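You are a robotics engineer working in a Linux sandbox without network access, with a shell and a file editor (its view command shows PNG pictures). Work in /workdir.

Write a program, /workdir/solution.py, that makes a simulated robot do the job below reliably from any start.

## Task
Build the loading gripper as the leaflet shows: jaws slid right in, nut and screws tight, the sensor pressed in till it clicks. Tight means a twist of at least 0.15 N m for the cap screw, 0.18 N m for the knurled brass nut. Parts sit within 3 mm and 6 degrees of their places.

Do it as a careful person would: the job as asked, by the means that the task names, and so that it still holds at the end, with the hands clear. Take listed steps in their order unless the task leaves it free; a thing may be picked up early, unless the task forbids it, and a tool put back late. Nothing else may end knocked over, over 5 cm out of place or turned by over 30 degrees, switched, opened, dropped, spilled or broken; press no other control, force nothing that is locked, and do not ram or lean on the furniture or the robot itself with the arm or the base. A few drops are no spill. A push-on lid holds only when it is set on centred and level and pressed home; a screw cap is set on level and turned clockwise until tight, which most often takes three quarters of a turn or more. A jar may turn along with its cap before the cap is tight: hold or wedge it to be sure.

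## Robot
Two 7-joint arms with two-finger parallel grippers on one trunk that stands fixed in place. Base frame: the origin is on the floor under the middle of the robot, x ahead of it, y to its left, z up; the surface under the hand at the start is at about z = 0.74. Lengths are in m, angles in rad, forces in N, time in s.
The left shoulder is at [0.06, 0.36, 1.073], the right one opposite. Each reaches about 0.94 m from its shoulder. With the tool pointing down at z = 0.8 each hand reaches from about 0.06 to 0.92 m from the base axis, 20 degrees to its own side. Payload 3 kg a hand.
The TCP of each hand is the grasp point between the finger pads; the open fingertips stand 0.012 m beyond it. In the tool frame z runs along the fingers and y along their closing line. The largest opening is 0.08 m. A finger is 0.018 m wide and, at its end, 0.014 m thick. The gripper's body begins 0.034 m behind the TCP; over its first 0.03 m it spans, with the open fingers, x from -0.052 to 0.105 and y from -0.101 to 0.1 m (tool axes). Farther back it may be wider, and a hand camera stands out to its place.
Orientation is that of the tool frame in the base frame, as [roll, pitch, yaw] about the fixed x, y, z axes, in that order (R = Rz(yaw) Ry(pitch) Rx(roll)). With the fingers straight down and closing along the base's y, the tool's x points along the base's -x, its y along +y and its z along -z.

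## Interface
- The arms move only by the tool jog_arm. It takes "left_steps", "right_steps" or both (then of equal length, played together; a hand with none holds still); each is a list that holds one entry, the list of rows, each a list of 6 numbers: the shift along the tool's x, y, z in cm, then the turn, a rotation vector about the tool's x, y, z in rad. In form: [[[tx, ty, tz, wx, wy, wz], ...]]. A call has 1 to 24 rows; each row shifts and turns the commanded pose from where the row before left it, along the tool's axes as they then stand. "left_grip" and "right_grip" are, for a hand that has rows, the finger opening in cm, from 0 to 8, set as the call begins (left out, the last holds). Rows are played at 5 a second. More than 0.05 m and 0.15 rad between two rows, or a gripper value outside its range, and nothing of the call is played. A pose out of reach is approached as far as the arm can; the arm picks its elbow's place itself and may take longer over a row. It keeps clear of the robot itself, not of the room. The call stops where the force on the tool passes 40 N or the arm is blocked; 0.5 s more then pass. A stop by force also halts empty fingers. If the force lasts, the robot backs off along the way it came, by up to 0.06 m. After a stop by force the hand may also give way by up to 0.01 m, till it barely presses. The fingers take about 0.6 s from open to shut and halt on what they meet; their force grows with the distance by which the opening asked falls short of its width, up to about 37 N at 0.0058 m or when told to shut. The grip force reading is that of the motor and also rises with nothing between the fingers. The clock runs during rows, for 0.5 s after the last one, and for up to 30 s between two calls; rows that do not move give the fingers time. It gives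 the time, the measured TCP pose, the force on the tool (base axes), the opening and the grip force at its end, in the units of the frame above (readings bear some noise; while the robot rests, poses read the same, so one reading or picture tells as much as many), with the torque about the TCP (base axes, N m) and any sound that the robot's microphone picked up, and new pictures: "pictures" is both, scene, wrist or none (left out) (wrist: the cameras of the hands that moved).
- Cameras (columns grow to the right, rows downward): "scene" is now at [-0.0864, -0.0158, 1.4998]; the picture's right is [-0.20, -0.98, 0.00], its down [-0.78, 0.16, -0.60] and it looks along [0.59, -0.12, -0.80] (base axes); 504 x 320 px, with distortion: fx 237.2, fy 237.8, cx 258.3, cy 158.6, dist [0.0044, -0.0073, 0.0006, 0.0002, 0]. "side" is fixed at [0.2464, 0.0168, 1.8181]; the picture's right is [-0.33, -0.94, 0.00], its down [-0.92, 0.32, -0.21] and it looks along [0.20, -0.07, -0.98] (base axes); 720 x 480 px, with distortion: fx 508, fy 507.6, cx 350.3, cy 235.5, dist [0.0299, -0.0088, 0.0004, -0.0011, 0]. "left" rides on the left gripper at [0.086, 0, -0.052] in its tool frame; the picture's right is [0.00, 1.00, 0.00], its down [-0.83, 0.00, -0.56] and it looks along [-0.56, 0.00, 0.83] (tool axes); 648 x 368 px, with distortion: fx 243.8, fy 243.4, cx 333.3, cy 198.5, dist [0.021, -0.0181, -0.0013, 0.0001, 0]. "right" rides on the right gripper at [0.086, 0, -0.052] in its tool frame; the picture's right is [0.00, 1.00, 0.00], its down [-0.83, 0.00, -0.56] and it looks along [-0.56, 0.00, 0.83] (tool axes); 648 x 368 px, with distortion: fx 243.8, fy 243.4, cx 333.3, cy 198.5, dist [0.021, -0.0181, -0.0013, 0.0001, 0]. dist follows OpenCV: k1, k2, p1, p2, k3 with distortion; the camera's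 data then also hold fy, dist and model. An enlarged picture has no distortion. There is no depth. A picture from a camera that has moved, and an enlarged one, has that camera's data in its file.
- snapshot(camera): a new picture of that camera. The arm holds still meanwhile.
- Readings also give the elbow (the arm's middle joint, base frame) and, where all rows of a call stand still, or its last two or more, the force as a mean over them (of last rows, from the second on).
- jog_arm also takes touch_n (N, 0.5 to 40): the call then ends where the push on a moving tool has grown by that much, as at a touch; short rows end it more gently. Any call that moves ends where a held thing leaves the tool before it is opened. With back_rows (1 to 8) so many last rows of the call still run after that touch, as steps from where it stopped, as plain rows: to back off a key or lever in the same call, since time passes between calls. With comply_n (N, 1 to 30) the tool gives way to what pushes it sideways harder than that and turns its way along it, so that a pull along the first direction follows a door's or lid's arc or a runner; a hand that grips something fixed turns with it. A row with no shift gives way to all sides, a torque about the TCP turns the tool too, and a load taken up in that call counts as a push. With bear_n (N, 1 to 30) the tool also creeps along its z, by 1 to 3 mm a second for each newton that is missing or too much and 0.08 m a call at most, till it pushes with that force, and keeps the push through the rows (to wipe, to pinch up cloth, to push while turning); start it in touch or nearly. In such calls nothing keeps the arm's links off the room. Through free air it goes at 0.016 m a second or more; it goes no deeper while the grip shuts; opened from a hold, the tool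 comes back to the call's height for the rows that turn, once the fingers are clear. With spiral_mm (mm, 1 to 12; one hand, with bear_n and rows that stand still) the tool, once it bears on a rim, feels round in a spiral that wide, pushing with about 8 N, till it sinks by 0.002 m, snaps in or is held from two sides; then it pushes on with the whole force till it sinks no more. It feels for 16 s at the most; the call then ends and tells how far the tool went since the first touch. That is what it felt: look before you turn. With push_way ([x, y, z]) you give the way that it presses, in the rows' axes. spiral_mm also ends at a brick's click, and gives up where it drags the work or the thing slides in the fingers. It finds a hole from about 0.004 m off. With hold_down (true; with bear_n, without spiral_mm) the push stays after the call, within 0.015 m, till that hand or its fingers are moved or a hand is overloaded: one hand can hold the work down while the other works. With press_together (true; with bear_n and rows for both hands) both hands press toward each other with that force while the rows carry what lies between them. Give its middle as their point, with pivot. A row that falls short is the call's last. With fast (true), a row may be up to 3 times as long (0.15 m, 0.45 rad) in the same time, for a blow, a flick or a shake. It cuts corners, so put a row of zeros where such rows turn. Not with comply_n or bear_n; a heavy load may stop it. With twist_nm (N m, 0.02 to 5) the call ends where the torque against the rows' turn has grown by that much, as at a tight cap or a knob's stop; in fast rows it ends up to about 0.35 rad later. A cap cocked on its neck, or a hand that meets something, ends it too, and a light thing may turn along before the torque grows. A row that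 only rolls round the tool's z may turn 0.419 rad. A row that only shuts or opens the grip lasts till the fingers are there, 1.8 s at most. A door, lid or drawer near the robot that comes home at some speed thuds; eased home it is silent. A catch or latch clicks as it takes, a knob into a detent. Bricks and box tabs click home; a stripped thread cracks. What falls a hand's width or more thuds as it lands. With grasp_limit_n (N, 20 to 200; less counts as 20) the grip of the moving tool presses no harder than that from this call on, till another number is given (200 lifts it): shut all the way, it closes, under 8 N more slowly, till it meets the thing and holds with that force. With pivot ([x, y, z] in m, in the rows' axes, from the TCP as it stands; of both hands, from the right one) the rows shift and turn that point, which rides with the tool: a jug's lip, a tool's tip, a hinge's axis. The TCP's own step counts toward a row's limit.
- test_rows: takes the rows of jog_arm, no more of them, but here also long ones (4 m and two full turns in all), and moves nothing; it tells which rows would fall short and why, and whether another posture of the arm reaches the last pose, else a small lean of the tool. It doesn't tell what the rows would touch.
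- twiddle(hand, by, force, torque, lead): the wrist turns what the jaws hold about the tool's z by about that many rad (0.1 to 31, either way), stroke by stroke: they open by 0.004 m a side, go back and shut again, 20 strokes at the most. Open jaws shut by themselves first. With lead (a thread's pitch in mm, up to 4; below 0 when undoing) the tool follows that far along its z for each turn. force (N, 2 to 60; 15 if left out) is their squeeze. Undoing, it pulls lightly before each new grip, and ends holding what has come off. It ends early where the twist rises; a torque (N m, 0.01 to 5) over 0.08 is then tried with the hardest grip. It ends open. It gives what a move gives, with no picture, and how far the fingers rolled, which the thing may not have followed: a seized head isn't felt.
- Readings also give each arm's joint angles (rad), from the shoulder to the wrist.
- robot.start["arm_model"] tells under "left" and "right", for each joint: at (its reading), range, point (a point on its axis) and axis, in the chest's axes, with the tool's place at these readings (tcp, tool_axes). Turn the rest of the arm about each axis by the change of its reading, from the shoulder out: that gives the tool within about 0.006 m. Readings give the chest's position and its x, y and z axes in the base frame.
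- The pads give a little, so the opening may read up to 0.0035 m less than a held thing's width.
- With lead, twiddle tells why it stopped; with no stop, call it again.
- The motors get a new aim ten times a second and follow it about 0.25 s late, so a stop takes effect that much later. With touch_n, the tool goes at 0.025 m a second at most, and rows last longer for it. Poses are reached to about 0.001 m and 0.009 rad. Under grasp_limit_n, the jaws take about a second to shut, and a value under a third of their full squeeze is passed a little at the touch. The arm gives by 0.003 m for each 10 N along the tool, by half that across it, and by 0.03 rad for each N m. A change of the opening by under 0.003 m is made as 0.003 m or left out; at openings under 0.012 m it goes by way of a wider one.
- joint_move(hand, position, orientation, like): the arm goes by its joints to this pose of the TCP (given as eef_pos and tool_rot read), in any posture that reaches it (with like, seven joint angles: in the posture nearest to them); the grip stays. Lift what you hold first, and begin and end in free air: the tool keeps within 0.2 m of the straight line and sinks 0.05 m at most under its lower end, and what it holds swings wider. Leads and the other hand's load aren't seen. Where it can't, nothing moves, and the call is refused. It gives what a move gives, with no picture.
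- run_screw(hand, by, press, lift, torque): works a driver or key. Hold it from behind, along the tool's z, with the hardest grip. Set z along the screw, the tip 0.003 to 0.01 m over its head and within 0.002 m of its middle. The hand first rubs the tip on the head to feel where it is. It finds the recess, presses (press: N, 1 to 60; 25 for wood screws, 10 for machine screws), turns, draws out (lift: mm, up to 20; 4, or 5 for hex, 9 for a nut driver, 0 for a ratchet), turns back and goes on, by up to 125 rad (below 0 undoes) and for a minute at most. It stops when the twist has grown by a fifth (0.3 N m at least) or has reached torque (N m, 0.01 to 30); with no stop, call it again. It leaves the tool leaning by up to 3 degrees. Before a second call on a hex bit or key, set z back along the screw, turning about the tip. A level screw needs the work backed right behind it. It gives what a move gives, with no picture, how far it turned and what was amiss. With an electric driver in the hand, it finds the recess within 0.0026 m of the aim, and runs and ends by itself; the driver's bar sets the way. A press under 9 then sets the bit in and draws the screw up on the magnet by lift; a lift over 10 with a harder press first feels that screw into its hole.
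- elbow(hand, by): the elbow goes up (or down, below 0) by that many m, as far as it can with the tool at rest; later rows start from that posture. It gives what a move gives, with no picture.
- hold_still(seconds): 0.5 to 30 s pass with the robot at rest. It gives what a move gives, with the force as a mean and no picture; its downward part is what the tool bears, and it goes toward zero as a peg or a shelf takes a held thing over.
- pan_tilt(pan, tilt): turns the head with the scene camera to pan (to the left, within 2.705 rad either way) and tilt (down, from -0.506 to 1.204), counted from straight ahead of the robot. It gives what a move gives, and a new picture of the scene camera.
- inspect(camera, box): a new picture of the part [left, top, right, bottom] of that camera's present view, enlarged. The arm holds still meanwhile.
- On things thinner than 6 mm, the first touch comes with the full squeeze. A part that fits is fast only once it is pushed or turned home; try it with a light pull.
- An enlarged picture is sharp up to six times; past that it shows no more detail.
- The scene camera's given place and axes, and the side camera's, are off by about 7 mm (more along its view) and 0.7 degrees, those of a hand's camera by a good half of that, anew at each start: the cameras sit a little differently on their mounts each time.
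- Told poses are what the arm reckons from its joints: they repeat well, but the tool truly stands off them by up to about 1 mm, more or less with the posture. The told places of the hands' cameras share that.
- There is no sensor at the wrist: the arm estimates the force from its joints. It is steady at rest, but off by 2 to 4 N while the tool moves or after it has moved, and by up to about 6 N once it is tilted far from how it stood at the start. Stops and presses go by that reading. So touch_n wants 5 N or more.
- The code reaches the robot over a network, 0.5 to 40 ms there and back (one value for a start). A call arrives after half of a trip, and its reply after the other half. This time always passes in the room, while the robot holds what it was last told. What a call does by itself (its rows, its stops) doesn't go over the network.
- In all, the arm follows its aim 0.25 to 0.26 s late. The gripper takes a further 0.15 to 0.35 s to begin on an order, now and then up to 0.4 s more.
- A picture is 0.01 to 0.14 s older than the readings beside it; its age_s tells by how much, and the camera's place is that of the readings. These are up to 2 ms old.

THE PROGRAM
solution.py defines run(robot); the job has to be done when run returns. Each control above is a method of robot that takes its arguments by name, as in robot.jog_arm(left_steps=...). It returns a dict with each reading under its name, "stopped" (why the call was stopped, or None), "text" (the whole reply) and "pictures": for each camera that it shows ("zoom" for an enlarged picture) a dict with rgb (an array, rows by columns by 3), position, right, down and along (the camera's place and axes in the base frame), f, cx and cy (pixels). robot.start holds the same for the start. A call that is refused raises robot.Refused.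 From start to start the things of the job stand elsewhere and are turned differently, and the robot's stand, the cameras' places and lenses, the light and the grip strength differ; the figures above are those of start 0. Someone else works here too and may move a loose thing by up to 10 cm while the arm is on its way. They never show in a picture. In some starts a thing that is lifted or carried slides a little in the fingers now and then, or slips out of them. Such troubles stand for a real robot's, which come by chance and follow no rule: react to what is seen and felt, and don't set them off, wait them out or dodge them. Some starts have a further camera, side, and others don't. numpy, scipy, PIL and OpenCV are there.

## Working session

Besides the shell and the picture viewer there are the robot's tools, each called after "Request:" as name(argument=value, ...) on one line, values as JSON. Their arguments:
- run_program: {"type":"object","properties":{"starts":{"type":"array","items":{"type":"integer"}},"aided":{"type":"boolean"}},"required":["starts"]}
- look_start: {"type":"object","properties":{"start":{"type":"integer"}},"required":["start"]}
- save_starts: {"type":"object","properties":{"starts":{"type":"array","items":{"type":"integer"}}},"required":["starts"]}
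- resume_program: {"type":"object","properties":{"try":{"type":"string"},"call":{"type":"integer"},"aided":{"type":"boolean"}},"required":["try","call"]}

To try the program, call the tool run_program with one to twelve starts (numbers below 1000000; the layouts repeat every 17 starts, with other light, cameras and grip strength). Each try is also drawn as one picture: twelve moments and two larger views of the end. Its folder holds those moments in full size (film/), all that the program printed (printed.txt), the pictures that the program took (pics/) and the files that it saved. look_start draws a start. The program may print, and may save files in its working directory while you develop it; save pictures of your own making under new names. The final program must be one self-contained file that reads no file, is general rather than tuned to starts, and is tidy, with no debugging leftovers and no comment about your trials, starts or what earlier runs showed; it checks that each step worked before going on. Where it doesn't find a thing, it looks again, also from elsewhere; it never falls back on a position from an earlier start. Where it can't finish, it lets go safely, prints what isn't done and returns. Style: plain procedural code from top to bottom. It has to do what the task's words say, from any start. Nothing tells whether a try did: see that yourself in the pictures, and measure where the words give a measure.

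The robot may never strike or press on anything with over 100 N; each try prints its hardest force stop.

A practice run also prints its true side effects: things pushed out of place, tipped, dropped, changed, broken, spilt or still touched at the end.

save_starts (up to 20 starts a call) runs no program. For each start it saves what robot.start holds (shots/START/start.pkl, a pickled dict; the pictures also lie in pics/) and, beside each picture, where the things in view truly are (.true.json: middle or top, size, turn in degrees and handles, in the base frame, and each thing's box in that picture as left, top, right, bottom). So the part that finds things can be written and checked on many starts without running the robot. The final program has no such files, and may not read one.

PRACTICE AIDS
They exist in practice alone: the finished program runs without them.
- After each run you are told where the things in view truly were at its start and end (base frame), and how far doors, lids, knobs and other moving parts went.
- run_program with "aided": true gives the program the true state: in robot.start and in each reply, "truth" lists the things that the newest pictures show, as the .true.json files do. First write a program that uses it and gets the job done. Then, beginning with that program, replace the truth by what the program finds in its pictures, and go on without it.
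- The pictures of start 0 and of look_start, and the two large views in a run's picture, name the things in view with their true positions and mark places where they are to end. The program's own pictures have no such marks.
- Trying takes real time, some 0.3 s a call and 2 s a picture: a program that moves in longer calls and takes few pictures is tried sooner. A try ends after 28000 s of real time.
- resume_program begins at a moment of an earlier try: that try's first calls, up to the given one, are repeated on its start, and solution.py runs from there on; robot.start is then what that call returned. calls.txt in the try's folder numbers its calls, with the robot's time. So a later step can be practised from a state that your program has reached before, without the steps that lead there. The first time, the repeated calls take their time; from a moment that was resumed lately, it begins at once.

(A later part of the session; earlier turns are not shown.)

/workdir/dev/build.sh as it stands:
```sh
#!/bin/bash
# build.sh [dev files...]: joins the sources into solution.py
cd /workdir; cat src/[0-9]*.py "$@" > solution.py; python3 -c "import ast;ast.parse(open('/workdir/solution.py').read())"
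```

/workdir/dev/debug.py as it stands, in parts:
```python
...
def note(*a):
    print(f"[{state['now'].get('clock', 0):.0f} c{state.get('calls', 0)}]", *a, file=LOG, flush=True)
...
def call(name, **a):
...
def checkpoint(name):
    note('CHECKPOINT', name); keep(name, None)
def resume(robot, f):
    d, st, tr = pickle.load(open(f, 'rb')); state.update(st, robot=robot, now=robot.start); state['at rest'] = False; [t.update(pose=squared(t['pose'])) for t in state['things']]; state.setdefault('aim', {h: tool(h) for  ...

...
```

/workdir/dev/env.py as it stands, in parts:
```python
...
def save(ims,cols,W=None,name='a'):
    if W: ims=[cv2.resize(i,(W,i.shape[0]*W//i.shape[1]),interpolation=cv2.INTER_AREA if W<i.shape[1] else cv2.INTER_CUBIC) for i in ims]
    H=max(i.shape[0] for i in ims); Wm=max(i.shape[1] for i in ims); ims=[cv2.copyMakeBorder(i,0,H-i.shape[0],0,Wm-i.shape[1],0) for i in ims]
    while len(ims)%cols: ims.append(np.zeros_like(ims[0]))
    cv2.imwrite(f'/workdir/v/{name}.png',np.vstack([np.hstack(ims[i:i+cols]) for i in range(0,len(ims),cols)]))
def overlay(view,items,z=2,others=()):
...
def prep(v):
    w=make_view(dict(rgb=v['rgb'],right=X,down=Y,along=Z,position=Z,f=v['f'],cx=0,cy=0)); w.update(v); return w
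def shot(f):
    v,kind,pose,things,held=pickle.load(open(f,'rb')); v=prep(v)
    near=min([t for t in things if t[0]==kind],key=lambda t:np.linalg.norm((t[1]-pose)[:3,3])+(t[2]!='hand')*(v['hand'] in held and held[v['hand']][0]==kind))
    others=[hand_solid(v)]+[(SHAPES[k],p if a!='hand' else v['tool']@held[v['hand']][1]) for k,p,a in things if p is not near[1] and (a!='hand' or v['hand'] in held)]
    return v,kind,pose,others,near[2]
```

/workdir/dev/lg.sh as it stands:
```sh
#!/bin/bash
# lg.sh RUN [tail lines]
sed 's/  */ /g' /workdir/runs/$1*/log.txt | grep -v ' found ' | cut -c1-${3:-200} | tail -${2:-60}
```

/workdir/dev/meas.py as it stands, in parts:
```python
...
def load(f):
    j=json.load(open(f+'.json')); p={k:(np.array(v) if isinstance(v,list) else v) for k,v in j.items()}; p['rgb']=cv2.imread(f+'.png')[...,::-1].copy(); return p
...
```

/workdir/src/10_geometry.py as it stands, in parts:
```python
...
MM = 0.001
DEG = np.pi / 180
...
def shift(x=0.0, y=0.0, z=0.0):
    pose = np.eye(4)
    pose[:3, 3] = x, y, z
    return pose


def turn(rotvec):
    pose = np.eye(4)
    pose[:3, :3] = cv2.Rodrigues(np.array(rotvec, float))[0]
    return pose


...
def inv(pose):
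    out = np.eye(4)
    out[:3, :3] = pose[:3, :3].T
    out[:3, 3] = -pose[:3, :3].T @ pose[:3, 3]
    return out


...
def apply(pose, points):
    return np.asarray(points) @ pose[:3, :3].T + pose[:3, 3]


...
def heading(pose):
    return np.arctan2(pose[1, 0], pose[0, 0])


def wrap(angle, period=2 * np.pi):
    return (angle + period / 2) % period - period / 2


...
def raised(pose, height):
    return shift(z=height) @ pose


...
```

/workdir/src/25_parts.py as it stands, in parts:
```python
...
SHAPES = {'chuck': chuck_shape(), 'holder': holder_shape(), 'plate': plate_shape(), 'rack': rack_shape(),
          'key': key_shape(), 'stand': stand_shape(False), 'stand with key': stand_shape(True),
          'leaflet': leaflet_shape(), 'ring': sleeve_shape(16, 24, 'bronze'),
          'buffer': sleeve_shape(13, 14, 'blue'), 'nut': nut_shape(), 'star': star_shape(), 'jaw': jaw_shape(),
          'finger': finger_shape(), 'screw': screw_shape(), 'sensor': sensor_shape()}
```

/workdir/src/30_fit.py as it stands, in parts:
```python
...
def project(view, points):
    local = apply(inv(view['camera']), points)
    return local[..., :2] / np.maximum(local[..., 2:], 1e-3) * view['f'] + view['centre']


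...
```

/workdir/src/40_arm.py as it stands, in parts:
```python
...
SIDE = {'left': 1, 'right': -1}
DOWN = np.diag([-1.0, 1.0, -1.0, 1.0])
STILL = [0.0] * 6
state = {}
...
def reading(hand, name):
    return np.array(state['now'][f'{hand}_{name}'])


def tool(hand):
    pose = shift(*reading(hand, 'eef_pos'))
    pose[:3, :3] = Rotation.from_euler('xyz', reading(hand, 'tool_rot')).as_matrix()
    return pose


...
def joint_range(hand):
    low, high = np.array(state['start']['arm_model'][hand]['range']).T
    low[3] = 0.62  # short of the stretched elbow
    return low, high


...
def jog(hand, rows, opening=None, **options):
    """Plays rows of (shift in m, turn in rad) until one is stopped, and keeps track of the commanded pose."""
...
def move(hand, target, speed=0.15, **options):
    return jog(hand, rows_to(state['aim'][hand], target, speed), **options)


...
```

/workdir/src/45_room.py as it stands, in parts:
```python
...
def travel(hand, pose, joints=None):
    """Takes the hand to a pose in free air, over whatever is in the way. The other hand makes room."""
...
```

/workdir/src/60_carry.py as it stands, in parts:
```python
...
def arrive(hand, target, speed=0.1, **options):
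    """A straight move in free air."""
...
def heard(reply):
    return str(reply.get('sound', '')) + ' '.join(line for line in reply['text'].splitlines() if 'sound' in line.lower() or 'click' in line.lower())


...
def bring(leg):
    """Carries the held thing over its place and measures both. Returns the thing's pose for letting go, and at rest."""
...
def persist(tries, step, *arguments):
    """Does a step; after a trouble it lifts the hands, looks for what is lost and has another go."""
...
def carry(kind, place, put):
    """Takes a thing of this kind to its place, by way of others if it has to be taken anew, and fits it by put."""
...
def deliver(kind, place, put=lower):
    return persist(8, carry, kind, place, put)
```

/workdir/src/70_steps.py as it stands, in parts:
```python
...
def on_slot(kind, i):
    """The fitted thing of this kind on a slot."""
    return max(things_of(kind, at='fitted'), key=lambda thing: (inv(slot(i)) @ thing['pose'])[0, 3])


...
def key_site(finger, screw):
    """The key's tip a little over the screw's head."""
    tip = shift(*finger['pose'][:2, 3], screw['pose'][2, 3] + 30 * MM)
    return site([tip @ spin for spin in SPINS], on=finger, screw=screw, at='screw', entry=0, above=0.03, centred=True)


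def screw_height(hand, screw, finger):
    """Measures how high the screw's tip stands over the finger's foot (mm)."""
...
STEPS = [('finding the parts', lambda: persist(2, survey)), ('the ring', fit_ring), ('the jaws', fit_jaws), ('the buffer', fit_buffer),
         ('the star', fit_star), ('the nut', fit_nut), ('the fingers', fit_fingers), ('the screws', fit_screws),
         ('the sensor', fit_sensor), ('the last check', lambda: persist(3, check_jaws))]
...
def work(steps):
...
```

```bash
cd /workdir; cat > dev/e8.py <<'E'


def roll_rows(angle, step=0.41):
    n = int(np.ceil(abs(angle) / step)); return [[0,0,0,0,0,angle/n]]*n

def spin(hand, angle, step, **o):
    tip = state['held'][hand][1][:3,3]
    aim = state['aim'][hand]
    r = jog(hand, roll_rows(angle, step), pivot=tip.tolist(), **o)
    return r

def drive(leg):
    hand, finger, screw = leg['hand'], leg['site']['on'], leg['site']['screw']
    bring(leg)
    screw_height(hand, screw, finger)
    hold = state['held'][hand][1]; note('hold', hold[:3,3]/MM, hold[:3,2], joint_range(hand), reading(hand,'joint angles'))
    low, high = joint_range(hand)
    roll = reading(hand, 'joint angles')[6]
    want = (low[6]+high[6])/2 + SIDE[hand]*2.1
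    yaw = heading(tool(hand) @ DOWN) + SIDE[hand]*(want-roll)
    xy = finger['pose'][:2,3]; z0 = finger['pose'][2,3]
    def at(z, a=0): return shift(*xy, z0+z*MM) @ turn(Z*(yaw-a)) @ DOWN @ shift(*-hold[:3,3])
    def tell(tag, r):
        p = tool(hand) @ hold
        note(tag, 'tip', ((p[:3,3]-[*xy,z0])/MM).round(2), 'a', round(wrap(yaw-heading(tool(hand)@DOWN)),2), 'j7', reading(hand,'joint angles')[6], 'F', reading(hand,'force'), 'T', reading(hand,'torque'), r['stopped'], heard(r))
        return (p[2,3]-z0)/MM
    travel(hand, at(50))
    top = 24.5
    arrive(hand, at(top+1.5), 0.04)
    for k in range(11):
        z = tell('bear', jog(hand, [STILL]*4, bear_n=7))
        if k < 2:
            for _ in range(3): z = tell(' slow', spin(hand, 0.47, 0.1, bear_n=7, twist_nm=0.35))
            r = spin(hand, 4.19-1.41, 0.41, bear_n=7, twist_nm=0.35)
        elif k < 6: r = spin(hand, 4.19, 0.41, bear_n=7, twist_nm=0.35)
        else: r = spin(hand, 4.19, 0.18, bear_n=7, twist_nm=0.35)
        z = tell('turn', r)
        if r['stopped'] and k > 5:
            tell('rest', call('hold_still', seconds=0.5))
            tell('back', spin(hand, -0.15, 0.05))
            tell('again', spin(hand, 0.4, 0.02, twist_nm=0.4))
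            tell('back', spin(hand, -0.12, 0.05))
            move(hand, raised(tool(hand), 0.03), 0.03); screw_height(hand, screw, finger)
            break
        tell('up', move(hand, raised(tool(hand), 0.008), 0.03))
        back = -(wrap(yaw-heading(tool(hand)@DOWN)-2)+2)
        spin(hand, back, 0.41); state['aim'][hand] = tool(hand)
        if k % 2 == 0: screw_height(hand, screw, finger)
        tell('down', move(hand, at(z+5), 0.03))

def run(robot):
    resume(robot,'/workdir/runs/032_start0/screw2.pkl'); state['calls']=447
    try:
        for i in (1,):
            carry('key', lambda: key_site(on_slot('finger', i), on_slot('screw', i)), drive)
        deliver('key', stand_site)
        checkpoint('key back')
        work(STEPS[8:])
        persist(3, leave)
    except Trouble as trouble:
        print(f'The hands could not be cleared away: {trouble}.')
E
dev/build.sh dev/debug.py dev/e8.py
```

```text
(no output)
```

Request:
resume_program(try="032_start0", call=447)

```text
start 0: the program ran to its end; ended at 977 s after 167 calls; force stops 0; side effects: none; picture: runs/034_start0/film.png
truly, at the start (base frame, m): base jaw middle [0.61, 0.056, 0.757], turned 103.0 degrees; gripper finger middle [0.346, 0.01, 0.765], turned -73.0 degrees; base jaw middle [0.527, 0.054, 0.757], turned 45.0 degrees; gripper finger middle [0.441, 0.242, 0.765], turned -120.0 degrees; base jaw middle [0.513, 0.163, 0.757], turned -36.0 degrees; gripper finger middle [0.522, 0.292, 0.765], turned -138.0 degrees; bronze ring middle [0.522, -0.184, 0.752], turned 47.0 degrees; blue buffer middle [0.384, 0.171, 0.747], turned -87.0 degrees; pusher star middle [0.42, -0.188, 0.747], turned -148.0 degrees; cap screw middle [0.588, -0.203, 0.745], turned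 140.0 degrees; cap screw middle [0.414, -0.303, 0.745], turned 37.0 degrees; cap screw middle [0.562, -0.339, 0.745], turned 153.0 degrees; knurled brass nut middle [0.442, -0.463, 0.746], turned 117.0 degrees; green sensor middle [0.565, -0.5, 0.749], turned 10.0 degrees; cross-handled hex key middle [0.652, -0.345, 0.798], turned -83.0 degrees; screw rack middle [0.51, -0.34, 0.754], turned -90.0 degrees
truly, at the end (base frame, m): base jaw middle [0.582, -0.034, 0.813], turned 60.0 degrees; gripper finger middle [0.581, -0.108, 0.848], turned -60.0 degrees; base jaw middle [0.518, -0.07, 0.813], turned 179.0 degrees; gripper finger middle [0.583, -0.032, 0.848], turned 60.0 degrees; base jaw middle [0.58, -0.106, 0.813], turned -60.0 degrees; gripper finger middle [0.516, -0.069, 0.848], turned 179.0 degrees; bronze ring middle [0.56, -0.07, 0.808], turned 176.0 degrees; blue buffer middle [0.56, -0.07, 0.827], turned -43.0 degrees; pusher star middle [0.555, -0.079, 0.84], turned 150.0 degrees; cap screw middle [0.418, -0.15, 0.745], turned -9.0 degrees; cap screw middle [0.585, -0.028, 0.835], turned 75.0 degrees; cap screw middle [0.512, -0.07, 0.828], turned 82.0 degrees; knurled brass nut middle [0.56, -0.07, 0.853], turned -99.0 degrees; green sensor middle [0.509, 0.018, 0.801], turned 154.0 degrees; screw rack middle [0.51, -0.34, 0.754], turned -90.0 degrees; cross-handled hex key middle [0.653, -0.345, 0.798], turned -83.0 degrees
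Trouble: the sensor has not gone home.
Trouble: the sensor has not gone home.
Trouble: the sensor has not gone home.
Stopped at the sensor: 3 goes have failed. Not done: the sensor, the last check.
```

```bash
cd /workdir; dev/lg.sh 034 400 330 | grep -v 'arrive 0' | head -150
```

```text
[741 c447] plan key right to screw 0.15 [ 0.652 -0.343 0.799] tilts [0, 0] grip [ 0. 0. 98.4]
[750 c452] sight key [-2.152 0.03 -1.518 -0.64 1.195 -0.445] 0.86
[752 c455] sight key [-0.841 -0.023 -0.001 -0.703 6.257 1.931] 0.92
[754 c457] creep [ 0.043 0.302 0.064 -3.79 -0.452 3.51 ] [-0.2 1.7 0.1] 
[756 c458] creep [ 0.007 -0.207 -0.235 -3.79 -0.452 3.51 ] [-0.3 2.1 0.2] 
[757 c459] grip 17.7 37.1 [-0.5 2.1 0.3]
[760 c462] held [ 0.561 -0.317 -1.065 -4.158 3.669 4.573] 0.88 0.88 17.7
[763 c466] body [-0.002 0.464 -0.118 0. -0. 0.033] 0.89
[763 c467] base finger [ 0.453 0.089 -0.311 -0.741 -0.506 1.382] 0.82
[763 c468] held [-0.054 -0.001 0.094 0.502 -0.843 -1.195] 0.89 0.89 17.7
[763 c469] screw [-0.256 0.371 -1.394 -0.406 -0.606 0. ] 0.85
[763 c469] hold [ 0.771 0.016 97.194] [-0.003 -0.004 -1. ] (array([-2.862, -1.728, -2.862, 0.62 , -2.862, -0.576, -3.648]), array([2.862, 1.728, 2.862, 3.037, 2.862, 3.124, 2.077])) [ 0.504 0.082 0.068 2.215 -0.005 0.843 0.836]
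[772 c472] bear tip [ 0.47 0.51 24.34] a -0.0 j7 -2.887 F [-2.9 0. 6.2] T [-0.35 0.02 -0.15] None 
[774 c473] slow tip [ 1.01 0.25 24.25] a 0.47 j7 -2.414 F [-0.2 -2. 7.3] T [-0.14 0.06 -0.08] None 
[776 c474] slow tip [ 0.96 -0.08 24.24] a 0.94 j7 -1.948 F [-1.5 -0.7 8.6] T [-0.26 0. -0.11] None 
[777 c475] slow tip [ 1.17 -0.2 24.15] a 1.41 j7 -1.482 F [-0.3 -0.9 5.4] T [-0.16 0.06 0. ] None 
[780 c476] turn tip [ 0.12 -1.02 18.54] a -2.09 j7 1.274 F [-1.2 -0.8 4.1] T [-0.48 0.07 -0.14] None 
[781 c477] up tip [ 0.39 0.54 24.04] a -2.1 j7 1.265 F [ 0.3 -0.4 -1. ] T [-0.04 0.01 -0.05] None 
[785 c480] screw [-0.129 0.284 -1.241 -0.105 0.033 -0. ] 0.86
[786 c481] down tip [-0.5 0.03 23.74] a -0.01 j7 -2.871 F [ 0.4 0.3 -1.2] T [-0.12 0.07 -0.12] None 
[787 c482] bear tip [-1.06 -0.42 18.64] a -0.01 j7 -2.871 F [-1.9 -1.5 7.1] T [-0.27 0.32 -0.02] None 
[788 c483] slow tip [-0.63 -0.14 18.54] a 0.46 j7 -2.409 F [-2.5 -1. 4. ] T [-0.15 0.1 -0.05] None 
[790 c484] slow tip [-0.28 -0.08 18.44] a 0.93 j7 -1.936 F [-1.7 -0.6 6.7] T [-0.25 0.13 -0.04] None 
[791 c485] slow tip [-0.09 -0.26 18.25] a 1.4 j7 -1.475 F [-0.8 -1. 6.1] T [-0.25 0.19 -0.05] None 
[794 c486] turn tip [ 0.1 -0.7 17.84] a -2.1 j7 1.281 F [-1.2 -1.9 7.3] T [-0.44 0.28 0.02] None 
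[795 c487] up tip [ 0.23 -0.09 21.74] a -2.1 j7 1.274 F [ 0.8 0.2 -1.1] T [-0.07 0.12 -0.05] None 
[798 c489] down tip [-0.1 -0.16 23.24] a -0.01 j7 -2.866 F [ 0.2 0.1 -0.5] T [-0.17 0.01 -0.08] None 
[800 c490] bear tip [-0.58 -0.36 17.74] a -0.01 j7 -2.862 F [-1.9 -1.7 4.4] T [-0.21 0.28 -0.07] None 
[803 c491] turn tip [-0.13 -0.49 16.74] a -2.1 j7 1.286 F [-2.7 -0.2 6.2] T [-0.4 0.13 -0.03] None 
[804 c492] up tip [ 0.3 -0.11 22.74] a -2.1 j7 1.279 F [ 0.7 0.6 -1.5] T [-0.01 0.07 -0.17] None 
[808 c495] screw [-0.073 0.392 -3.179 -0.293 -0.037 0. ] 0.87
[808 c496] down tip [ 0.16 0.72 22.35] a -0.01 j7 -2.841 F [ 0.7 -1. -1.2] T [ 0.04 0.08 -0.11] None 
[810 c497] bear tip [ 0.47 0.95 21.85] a -0.01 j7 -2.841 F [-0.8 -2.1 7.7] T [-0.04 0.32 -0.08] None 
[813 c498] turn tip [ 0.22 -0.56 17.24] a -2.1 j7 1.295 F [-1. -1.1 -0.7] T [-0.25 -0.07 0.03] None 
[814 c499] up tip [ 0.48 1.01 25.24] a -2.1 j7 1.297 F [ 0.8 0.3 -1.4] T [-0.1 0.12 -0.06] None 
[818 c501] down tip [ 0.19 -0.35 22.24] a -0.0 j7 -2.833 F [-0.1 0.2 0.2] T [-0.15 0.01 0.01] None 
[819 c502] bear tip [-0.79 -0.61 16.44] a -0.0 j7 -2.834 F [-1.2 -0.4 2.3] T [-0.12 0.35 0. ] None 
[823 c503] turn tip [ 0.16 -0.7 15.44] a -2.1 j7 1.304 F [-3.9 -1.1 7.6] T [-0.26 0.13 -0.05] None 
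[824 c504] up tip [ 0.36 -0.74 20.04] a -2.1 j7 1.304 F [-0.1 0.7 0. ] T [-0.09 -0.03 -0.05] None 
[827 c507] screw [-0.145 0.39 -4.522 -0.207 -0.173 0. ] 0.9
[828 c508] down tip [ 0.08 -0.07 20.55] a -0.01 j7 -2.843 F [-0.6 0.7 -0.4] T [-0.24 -0.08 -0.22] None 
[830 c509] bear tip [-0.75 -0.72 15.34] a -0.01 j7 -2.841 F [-2.3 0.1 4.7] T [-0.29 0.08 0. ] None 
[833 c510] turn tip [ 0.16 -0.68 14.54] a -2.1 j7 1.293 F [-2.4 -1.5 6.7] T [-0.42 0.1 -0.17] None 
[834 c511] up tip [ 0.35 0.51 19.85] a -2.1 j7 1.288 F [-0.7 0.6 -1.5] T [-0.13 -0.06 -0.06] None 
[838 c513] down tip [ 0.23 0. 20.25] a -0.01 j7 -2.824 F [-0.9 0.8 -1.5] T [-0.13 0. -0.06] None 
[839 c514] bear tip [-0.7 -0.55 14.54] a -0.01 j7 -2.817 F [-3.2 -1.3 6.5] T [-0.29 0.03 0.01] None 
[844 c515] turn tip [ 0.38 -0.48 13.74] a -2.11 j7 1.306 F [ 0.3 -1.2 6.7] T [-0.41 0.11 -0.17] None 
[845 c516] up tip [-0.56 -0.04 17.74] a -2.11 j7 1.307 F [0.5 0.5 0.3] T [-0.33 0.12 0.03] None 
[849 c519] screw [-0.212 0.338 -5.834 -0.153 -0.218 0. ] 0.91
[850 c520] down tip [ 0.55 -0.25 18.64] a -0.01 j7 -2.833 F [ 1.6 0.4 -0.2] T [-0.16 0.24 -0.07] None 
[851 c521] bear tip [ 0.4 -0. 18.54] a -0.01 j7 -2.831 F [ 0.1 -0.2 6.4] T [-0.26 0.25 -0.04] None 
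[856 c522] turn tip [ 0.36 -0.71 16.64] a -2.1 j7 1.299 F [-1.1 -0.8 7.2] T [-0.41 0.2 -0.04] None 
[857 c523] up tip [ 0.36 0.19 21.44] a -2.1 j7 1.299 F [-0.2 0.8 -1.5] T [-0.23 -0.07 -0.04] None 
[861 c525] down tip [-0.17 -0.56 22.14] a -0.01 j7 -2.831 F [ 1.2 0.5 -1.2] T [-0.1 0.16 -0.04] None 
[862 c526] bear tip [-0.77 -0.59 16.44] a -0.01 j7 -2.826 F [-1. -0.9 6.1] T [-0.23 0.32 0.01] None 
[866 c527] STOP jog_arm stopped in row 13 (right hand): the torque grew by the amount asked; the commanded pose is now the measured one
[866 c527] turn tip [ 0.22 -0.45 12.74] a 2.07 j7 -0.77 F [-1.8 0.8 1.4] T [-0.22 -0.04 0. ] stopped in row 13 (right hand): the torque grew by the amount asked; the commanded pose is now the measured one 
[866 c528] rest tip [ 0.12 -0.45 12.74] a 2.07 j7 -0.77 F [-1.2 0.8 0.5] T [-0.22 -0.1 0. ] None 
[868 c529] back tip [ 0.06 -0.14 12.74] a 1.92 j7 -0.915 F [-0.8 0.4 0.5] T [-0.2 0.01 -0.05] None 
[871 c530] STOP jog_arm stopped in row 13 (right hand): the torque grew by the amount asked; the commanded pose is now the measured one
[871 c530] again tip [ 0.16 -0.32 12.74] a 2.14 j7 -0.705 F [-0.3 -0.1 -0.2] T [-0.21 0.02 0.11] stopped in row 13 (right hand): the torque grew by the amount asked; the commanded pose is now the measured one 
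[872 c531] back tip [ 0.03 -0.37 12.74] a 2.03 j7 -0.82 F [-0.2 0.7 0.4] T [-0.16 0. -0.09] None 
[875 c534] screw [-0.093 -0.063 -8.564 0.379 -0.289 -0. ] 0.88
[875 c535] held [ 0.326 0.092 -0.331 -0.206 0.005 -10.417] 0.82 0.82 17.7
[875 c535] onward key right to stand 0.1
[881 c539] base stand [-2.164 -0.114 -1.745 -0.073 -1.342 1.995] 0.9
[881 c540] held [-0.011 -0.091 -0.068 0.226 -2.1 2.85 ] 0.91 0.91 17.7
[885 c542] creep [-0.341 0.239 -0.307 4.252 2.594 0.178] [ 1. 0.3 -0.8] 
[887 c543] creep [-0.426 0.127 0.293 4.252 2.594 0.178] [1. 0.9 0.4] 
[888 c544] creep [-0.463 0.425 0.593 3.067 2.594 0.177] [1.1 0.7 0.6] 
[892 c547] CHECKPOINT key back
[892 c547] plan sensor right to fitted 2.9 [ 0.566 -0.499 0.75 ] tilts [42, 53] grip [-8.69 0. 37.996]
[897 c551] sight sensor [ 0.42 -1.07 0.111 -4.786 -3.523 -0.402] 0.79
[900 c554] sight sensor [-0.241 -0.524 0.043 -0.39 -1.362 -0.032] 0.86
[902 c556] creep [-0.119 -0.094 -0.23 -3.716 -0.538 2.355] [ 1.3 0.8 -1.1] 
[903 c557] creep [-0.056 -0.042 -0.172 -3.716 -0.538 2.355] [ 1.3 0.9 -1.3] 
[904 c558] grip 14.8 37.2 [ 1.3 0.9 -1.3]
[908 c561] held [ 4.185 -0.237 1.684 -0.61 -160.919 0.795] 0.38 0.87 14.8
[908 c562] held [ 0.001 -0.027 -0.017 -0.785 -1.51 0.741] 0.91 0.91 14.8
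[908 c562] onward sensor right to fitted 1.06
[916 c566] body [-0.652 -0.632 0.242 -0. -0. 0.447] 0.95
[916 c567] base holder [ 0.098 0.077 -0.155 0.64 1.323 -0.006] 0.63
[916 c568] held [ 0.068 -0.023 0.126 0.271 0.767 -0.257] 0.86 0.86 14.8
[920 c570] creep [ 0.228 0.143 -0.169 0.821 -3.235 0.644] [ 2.4 0.9 -1.5] 
[921 c571] creep [ 0.391 0.002 0.363 2.19 -3.23 2.103] [ 2.3 0.9 -1.1] 
[922 c572] creep [ 0.193 -0.075 -0.274 2.19 -3.23 2.103] [ 1.9 1.1 -1.5] 
[926 c577] body [-0.108 -0.058 -0.176 -0. -0. -0.697] 0.96
[926 c578] fitted sensor [-0.138 0.153 -0.824 1.132 2.11 -0. ] 0.85
[926 c578] CHECKPOINT sensor in
[932 c582] body [ 0.535 0.264 -0.084 -0. -0. -0.202] 0.92
[937 c584] press [508.9 17.7 837.4] 165 lean 0.2 F [ 0.2 -1.2 2.9] T [0.01 0.25 0.03] w 0.0 25.9 []
[941 c585] press [509. 18.3 836.1] 165 lean 0.4 F [-8.1 -6.8 30.4] T [-0.23 0.31 -0.15] w 0.0 26.0 ['heard: snap']
[941 c585] pressed [-0.118 0.446 -2.939 -5.278 -2.885 2.728]
[944 c589] body [-0.294 0.014 -0.091 -0. -0. -1.167] 0.94
[944 c590] fitted sensor [ 0.235 -0.022 3.099 -2.53 1.194 -0. ] 0.88
[944 c590] TROUBLE the sensor has not gone home
[947 c593] body [ 0.092 -0.017 0.141 -0. -0. -1.643] 0.92
[951 c595] press [509.3 17.9 836.1] 165 lean 0.2 F [ 0.2 -0.4 3. ] T [-0.08 0.13 -0.01] w 0.0 29.1 []
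[956 c596] press [508.8 18.4 836.2] 165 lean 0.3 F [-8.8 -6.3 31.7] T [-0.21 0.25 -0.12] w 0.0 28.5 []
[956 c596] pressed [ 0.253 0.486 -2.989 -4.284 0.119 2.368]
[959 c600] body [-0.113 0.136 -0.291 -0. -0. 0.008] 0.94
[959 c601] fitted sensor [ 0.271 0.103 3.22 -3.087 0.04 -0. ] 0.9
[959 c601] TROUBLE the sensor has not gone home
[961 c604] body [ 0.226 -0.183 0.17 -0. -0. -1.154] 0.92
[966 c606] press [509.3 18.1 836.3] 165 lean 0.2 F [-0.2 -1.4 1.8] T [0.03 0.06 0.02] w 0.0 28.0 []
[970 c607] press [508.9 18.9 836.4] 165 lean 0.3 F [-10.4 -9.9 31.9] T [-0.15 0.25 -0.01] w 0.0 27.3 []
[970 c607] pressed [ 0.443 0.815 -3.311 -5.285 -0.873 -0.271]
[974 c611] body [-0.26 0.234 0.04 -0. -0. 0.394] 0.95
[974 c612] fitted sensor [ 0.287 0.144 3.122 -2.231 0.321 -0. ] 0.9
[974 c612] TROUBLE the sensor has not gone home
```

```bash
cd /workdir; cat > dev/t6.py <<'E'
exec(open('/workdir/dev/env.py').read())
ims=[]
for n in ('0578','0590'):
    v,kind,pose,others,at=shot(f'/workdir/runs/034_start0/s{n}.pkl')
    ims.append(overlay(v,[],1))
    ims.append(overlay(v,[(SHAPES[kind],pose)],1,others))
save(ims,2,640)
E
python3 dev/t6.py; ls pics v | head -40
```

```text
pics:

v:
a.png
b.png
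bodyfit.pkl
leaf.png
o1.txt
o2.txt
side0.png
side1.png
side2.png
```

View /workdir/v/a.png

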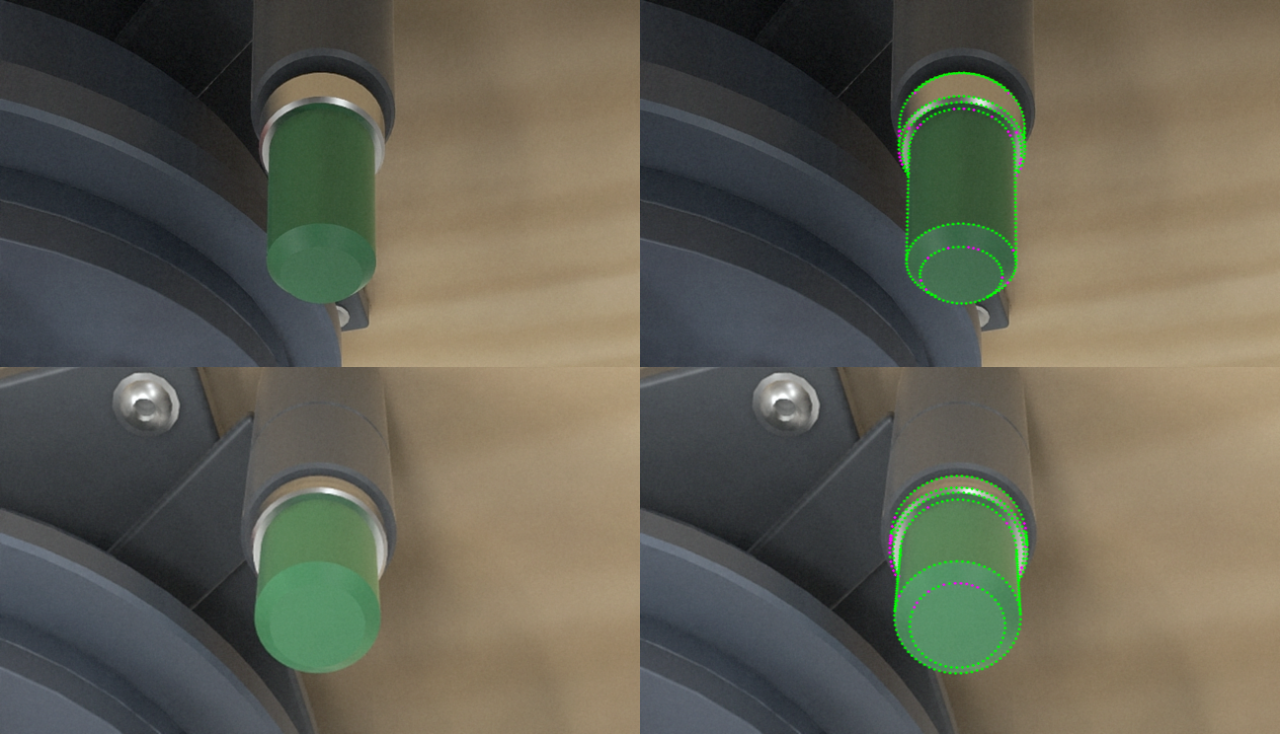

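```bash
cd /workdir; ls start0/pics shots shots/* | head -30; python3 -c "
import json,glob
for f in glob.glob('shots/0/**/*.true.json',recursive=True)[:1]:
    d=json.load(open(f)); print(json.dumps(d)[:1500])
"; grep -rl leaf dev/*.py; ls runs/00[2-9]*/pics | head -60
```

```text
shots:
0
1
10
11
12
13
14
15
16
2
3
4
5
6
7
8
9

shots/0:
pics
start.pkl

shots/1:
pics
start.pkl

shots/10:
pics
start.pkl
{"time_s": 0.0, "things": [{"name": "base jaw", "centre": [0.61, 0.056, 0.757], "size": [0.052, 0.026, 0.034], "yaw": 103.0, "tilt": 0, "foot_top_z": [0.74, 0.774], "box": [266, 177, 293, 200]}, {"name": "gripper finger", "centre": [0.346, 0.01, 0.765], "size": [0.047, 0.022, 0.05], "yaw": -73.0, "tilt": 0, "foot_top_z": [0.74, 0.79], "box": [327, 284, 351, 305]}, {"name": "base jaw", "centre": [0.527, 0.054, 0.757], "size": [0.052, 0.026, 0.034], "yaw": 45.0, "tilt": 0, "foot_top_z": [0.74, 0.774], "box": [280, 212, 305, 233]}, {"name": "gripper finger", "centre": [0.441, 0.242, 0.765], "size": [0.047, 0.022, 0.05], "yaw": -120.0, "tilt": 0, "foot_top_z": [0.74, 0.79], "box": [203, 279, 233, 296]}, {"name": "base jaw", "centre": [0.513, 0.163, 0.757], "size": [0.052, 0.026, 0.034], "yaw": -36.0, "tilt": 0, "foot_top_z": [0.74, 0.774], "box": [237, 231, 257, 259]}, {"name": "gripper finger", "centre": [0.522, 0.292, 0.765], "size": [0.047, 0.022, 0.05], "yaw": -138.0, "tilt": 0, "foot_top_z": [0.74, 0.79], "box": [169, 248, 200, 271]}, {"name": "bronze ring", "centre": [0.522, -0.184, 0.752], "size": [0.032, 0.032, 0.024], "yaw": 47.0, "tilt": 0, "foot_top_z": [0.74, 0.764], "box": [389, 181, 404, 198]}, {"name": "blue buffer", "centre": [0.384, 0.171, 0.747], "size": [0.026, 0.026, 0.014], "yaw": -87.0, "tilt": 0, "foot_top_z": [0.74, 0.754], "box": [254, 297, 268, 310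]}, {"name": "pusher star", "centre": [0.42, -0.188, 0.747], "size": [0.081, 0.072, 0.013], "yaw": -148.0, "
dev/dims3.py
dev/t3.py
runs/002_start0/pics:
000_left.json
000_left.png
000_right.json
000_right.png
000_scene.json
000_scene.png
000_side.json
000_side.png
002_zoom.json
002_zoom.png
003_zoom.json
003_zoom.png
004_zoom.json
004_zoom.png

runs/003_start0/pics:
000_left.json
000_left.png
000_right.json
000_right.png
000_scene.json
000_scene.png
000_side.json
000_side.png
003_right.json
003_right.png
006_right.json
006_right.png

runs/004_start0/pics:
000_left.json
000_left.png
000_right.json
000_right.png
000_scene.json
000_scene.png
000_side.json
000_side.png
003_right.json
003_right.png
004_zoom.json
004_zoom.png
005_zoom.json
005_zoom.png
006_zoom.json
006_zoom.png
007_zoom.json
007_zoom.png
008_zoom.json
008_zoom.png
009_zoom.json
009_zoom.png
010_zoom.json
010_zoom.png
011_zoom.json
011_zoom.png
012_zoom.json
012_zoom.png
```

View /workdir/v/leaf.png

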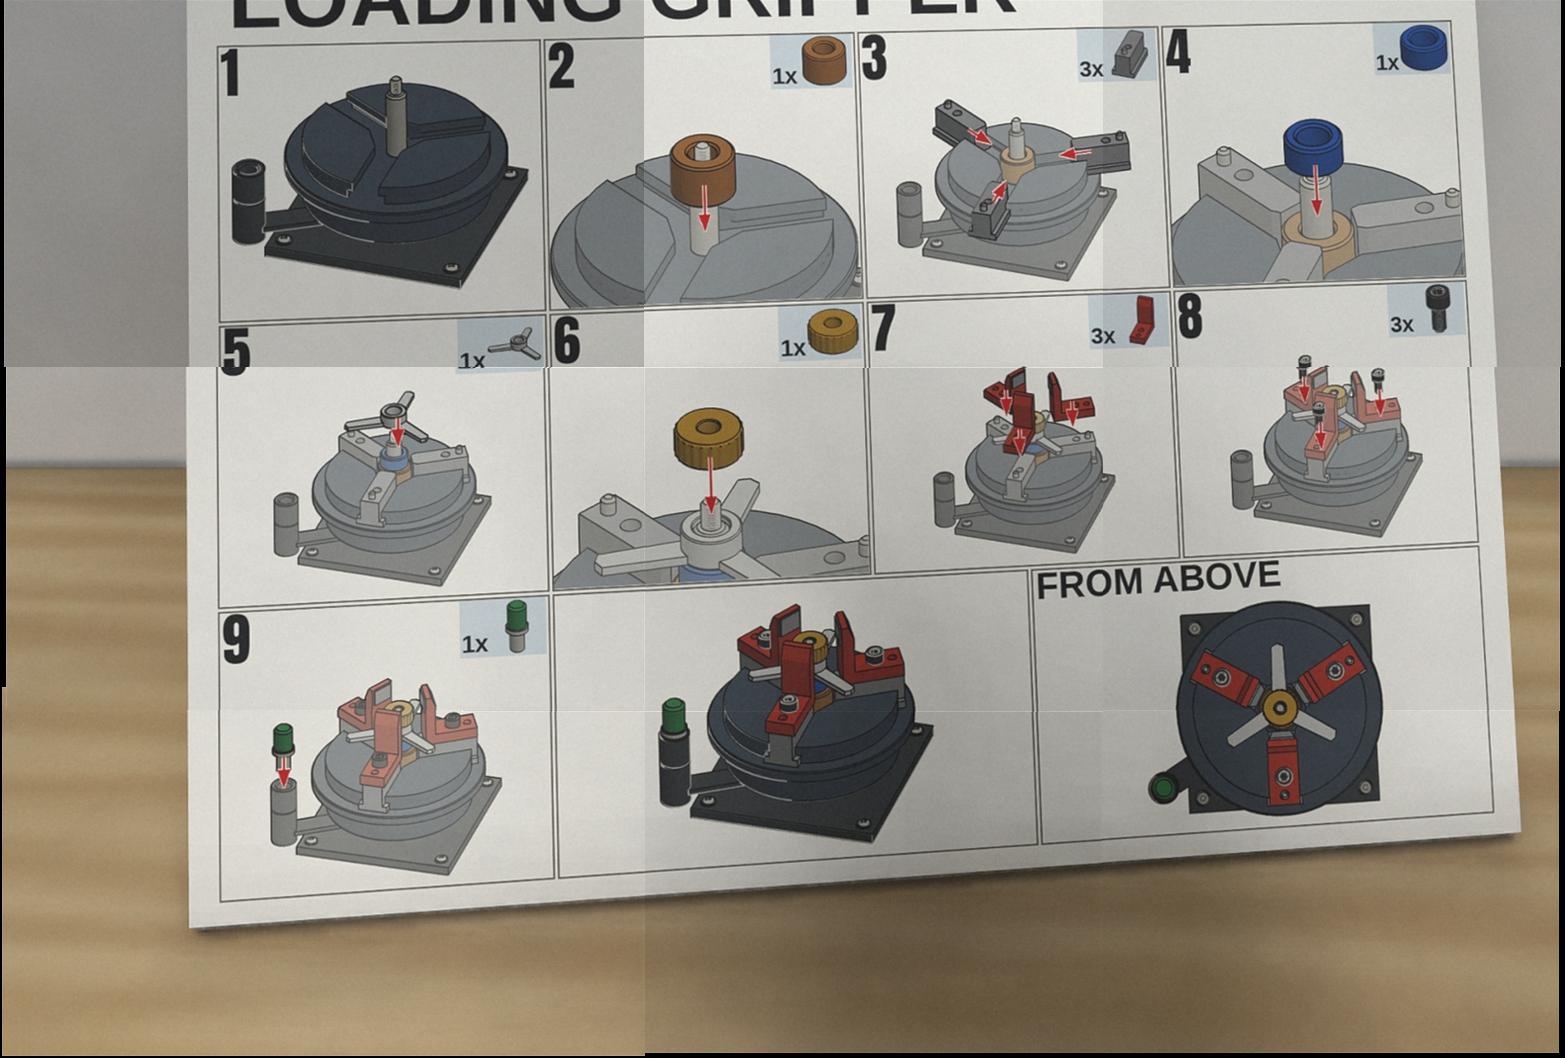

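```bash
cd /workdir; cat > dev/t6.py <<'E'
exec(open('/workdir/dev/env.py').read())
v,kind,pose,things,held=pickle.load(open('/workdir/runs/034_start0/s0590.pkl','rb')); v=prep(v)
H=[t[1] for t in things if t[0]=='holder'][0]
print(H[:3,3],pose[:3,3])
im=cv2.resize(np.clip(v['rgb'][...,::-1]*1.8,0,255).astype(np.uint8),None,fx=2,fy=2,interpolation=cv2.INTER_CUBIC)
for z,c in ((30,(255,0,0)),(35,(0,0,255)),(38,(0,255,0)),(55,(0,255,255))):
    a=np.arange(0,360,12)*DEG
    for u,w in project(v,apply(H,np.c_[11*np.cos(a),11*np.sin(a),z+0*a]*MM)): cv2.circle(im,(int(u*2+1),int(w*2+1)),1,c,-1)
L=cv2.imread('/workdir/v/leaf.png')
c1=cv2.resize(L[680:820,630:730],None,fx=5,fy=5,interpolation=cv2.INTER_CUBIC); c2=cv2.resize(L[590:660,480:550],None,fx=6,fy=6,interpolation=cv2.INTER_CUBIC)
c1=np.clip(255*(c1/255)**0.55,0,255).astype(np.uint8)
save([im[:700,400:900],c1,c2],3)
E
python3 dev/t6.py
```

```text
[0.509 0.018 0.74 ] [0.509 0.018 0.778]
```

View /workdir/v/a.png

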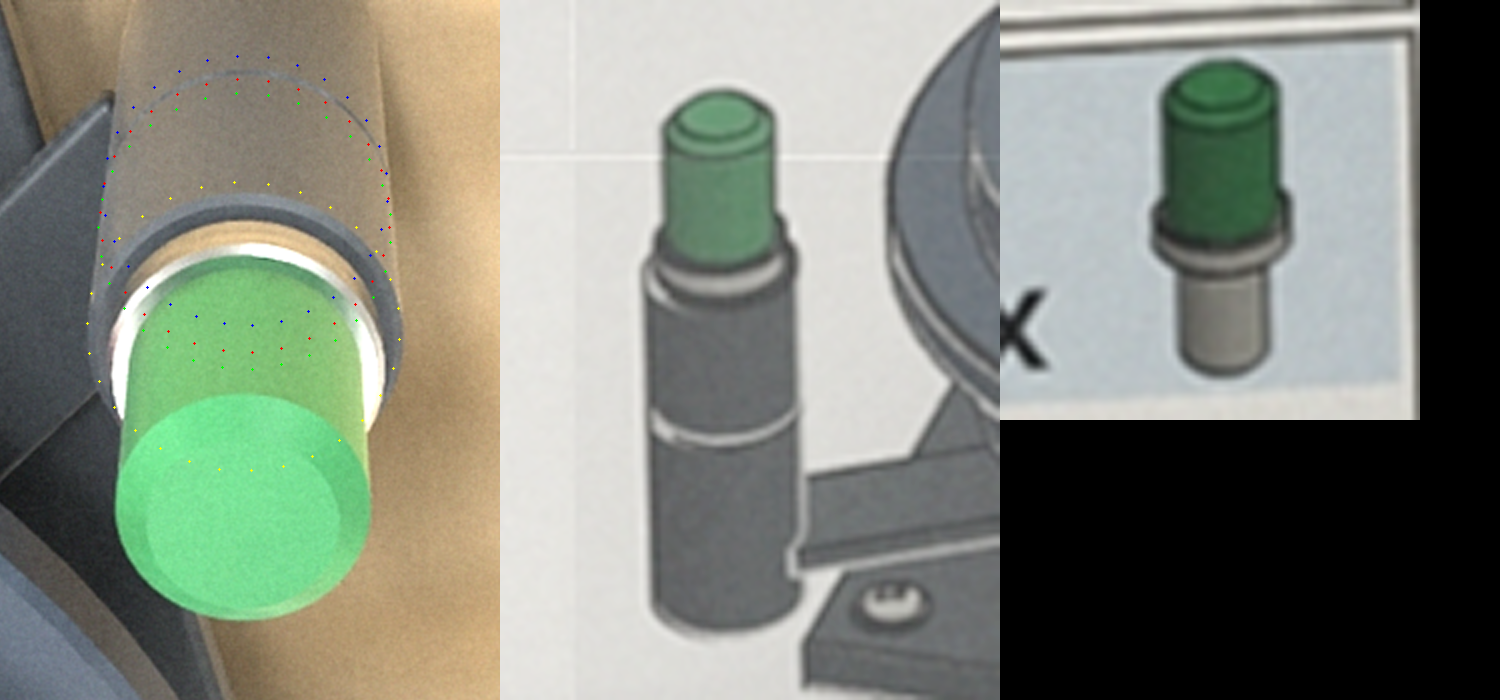

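```bash
cd /workdir; cat > dev/t6.py <<'E'
exec(open('/workdir/dev/env.py').read())
ims=[]
for n in ('0567','0578'):
    v,kind,pose,things,held=pickle.load(open(f'/workdir/runs/034_start0/s{n}.pkl','rb')); v=prep(v)
    H=[t[1] for t in things if t[0]=='holder'][0]
    print(H[:3,3],pose[:3,3], apply(inv(H),v['camera'][:3,3]))
    im=cv2.resize(np.clip(v['rgb'][...,::-1]*1.8,0,255).astype(np.uint8),None,fx=2,fy=2,interpolation=cv2.INTER_CUBIC)
    for r,z,c in ((11,34,(0,0,255)),(11,54.2,(0,255,0)),(10.2,55,(0,255,255)),(7.6,55,(0,255,255))):
        a=np.arange(0,360,12)*DEG
        for u,w in project(v,apply(H,np.c_[r*np.cos(a),r*np.sin(a),z+0*a]*MM)): cv2.circle(im,(int(u*2+1),int(w*2+1)),1,c,-1)
    ims.append(im[:,350:950])
save(ims,2)
E
python3 dev/t6.py
```

```text
[0.509 0.017 0.74 ] [0.509 0.017 0.74 ] [0.078 0.075 0.123]
[0.509 0.017 0.74 ] [0.509 0.018 0.779] [0.077 0.075 0.17 ]
```

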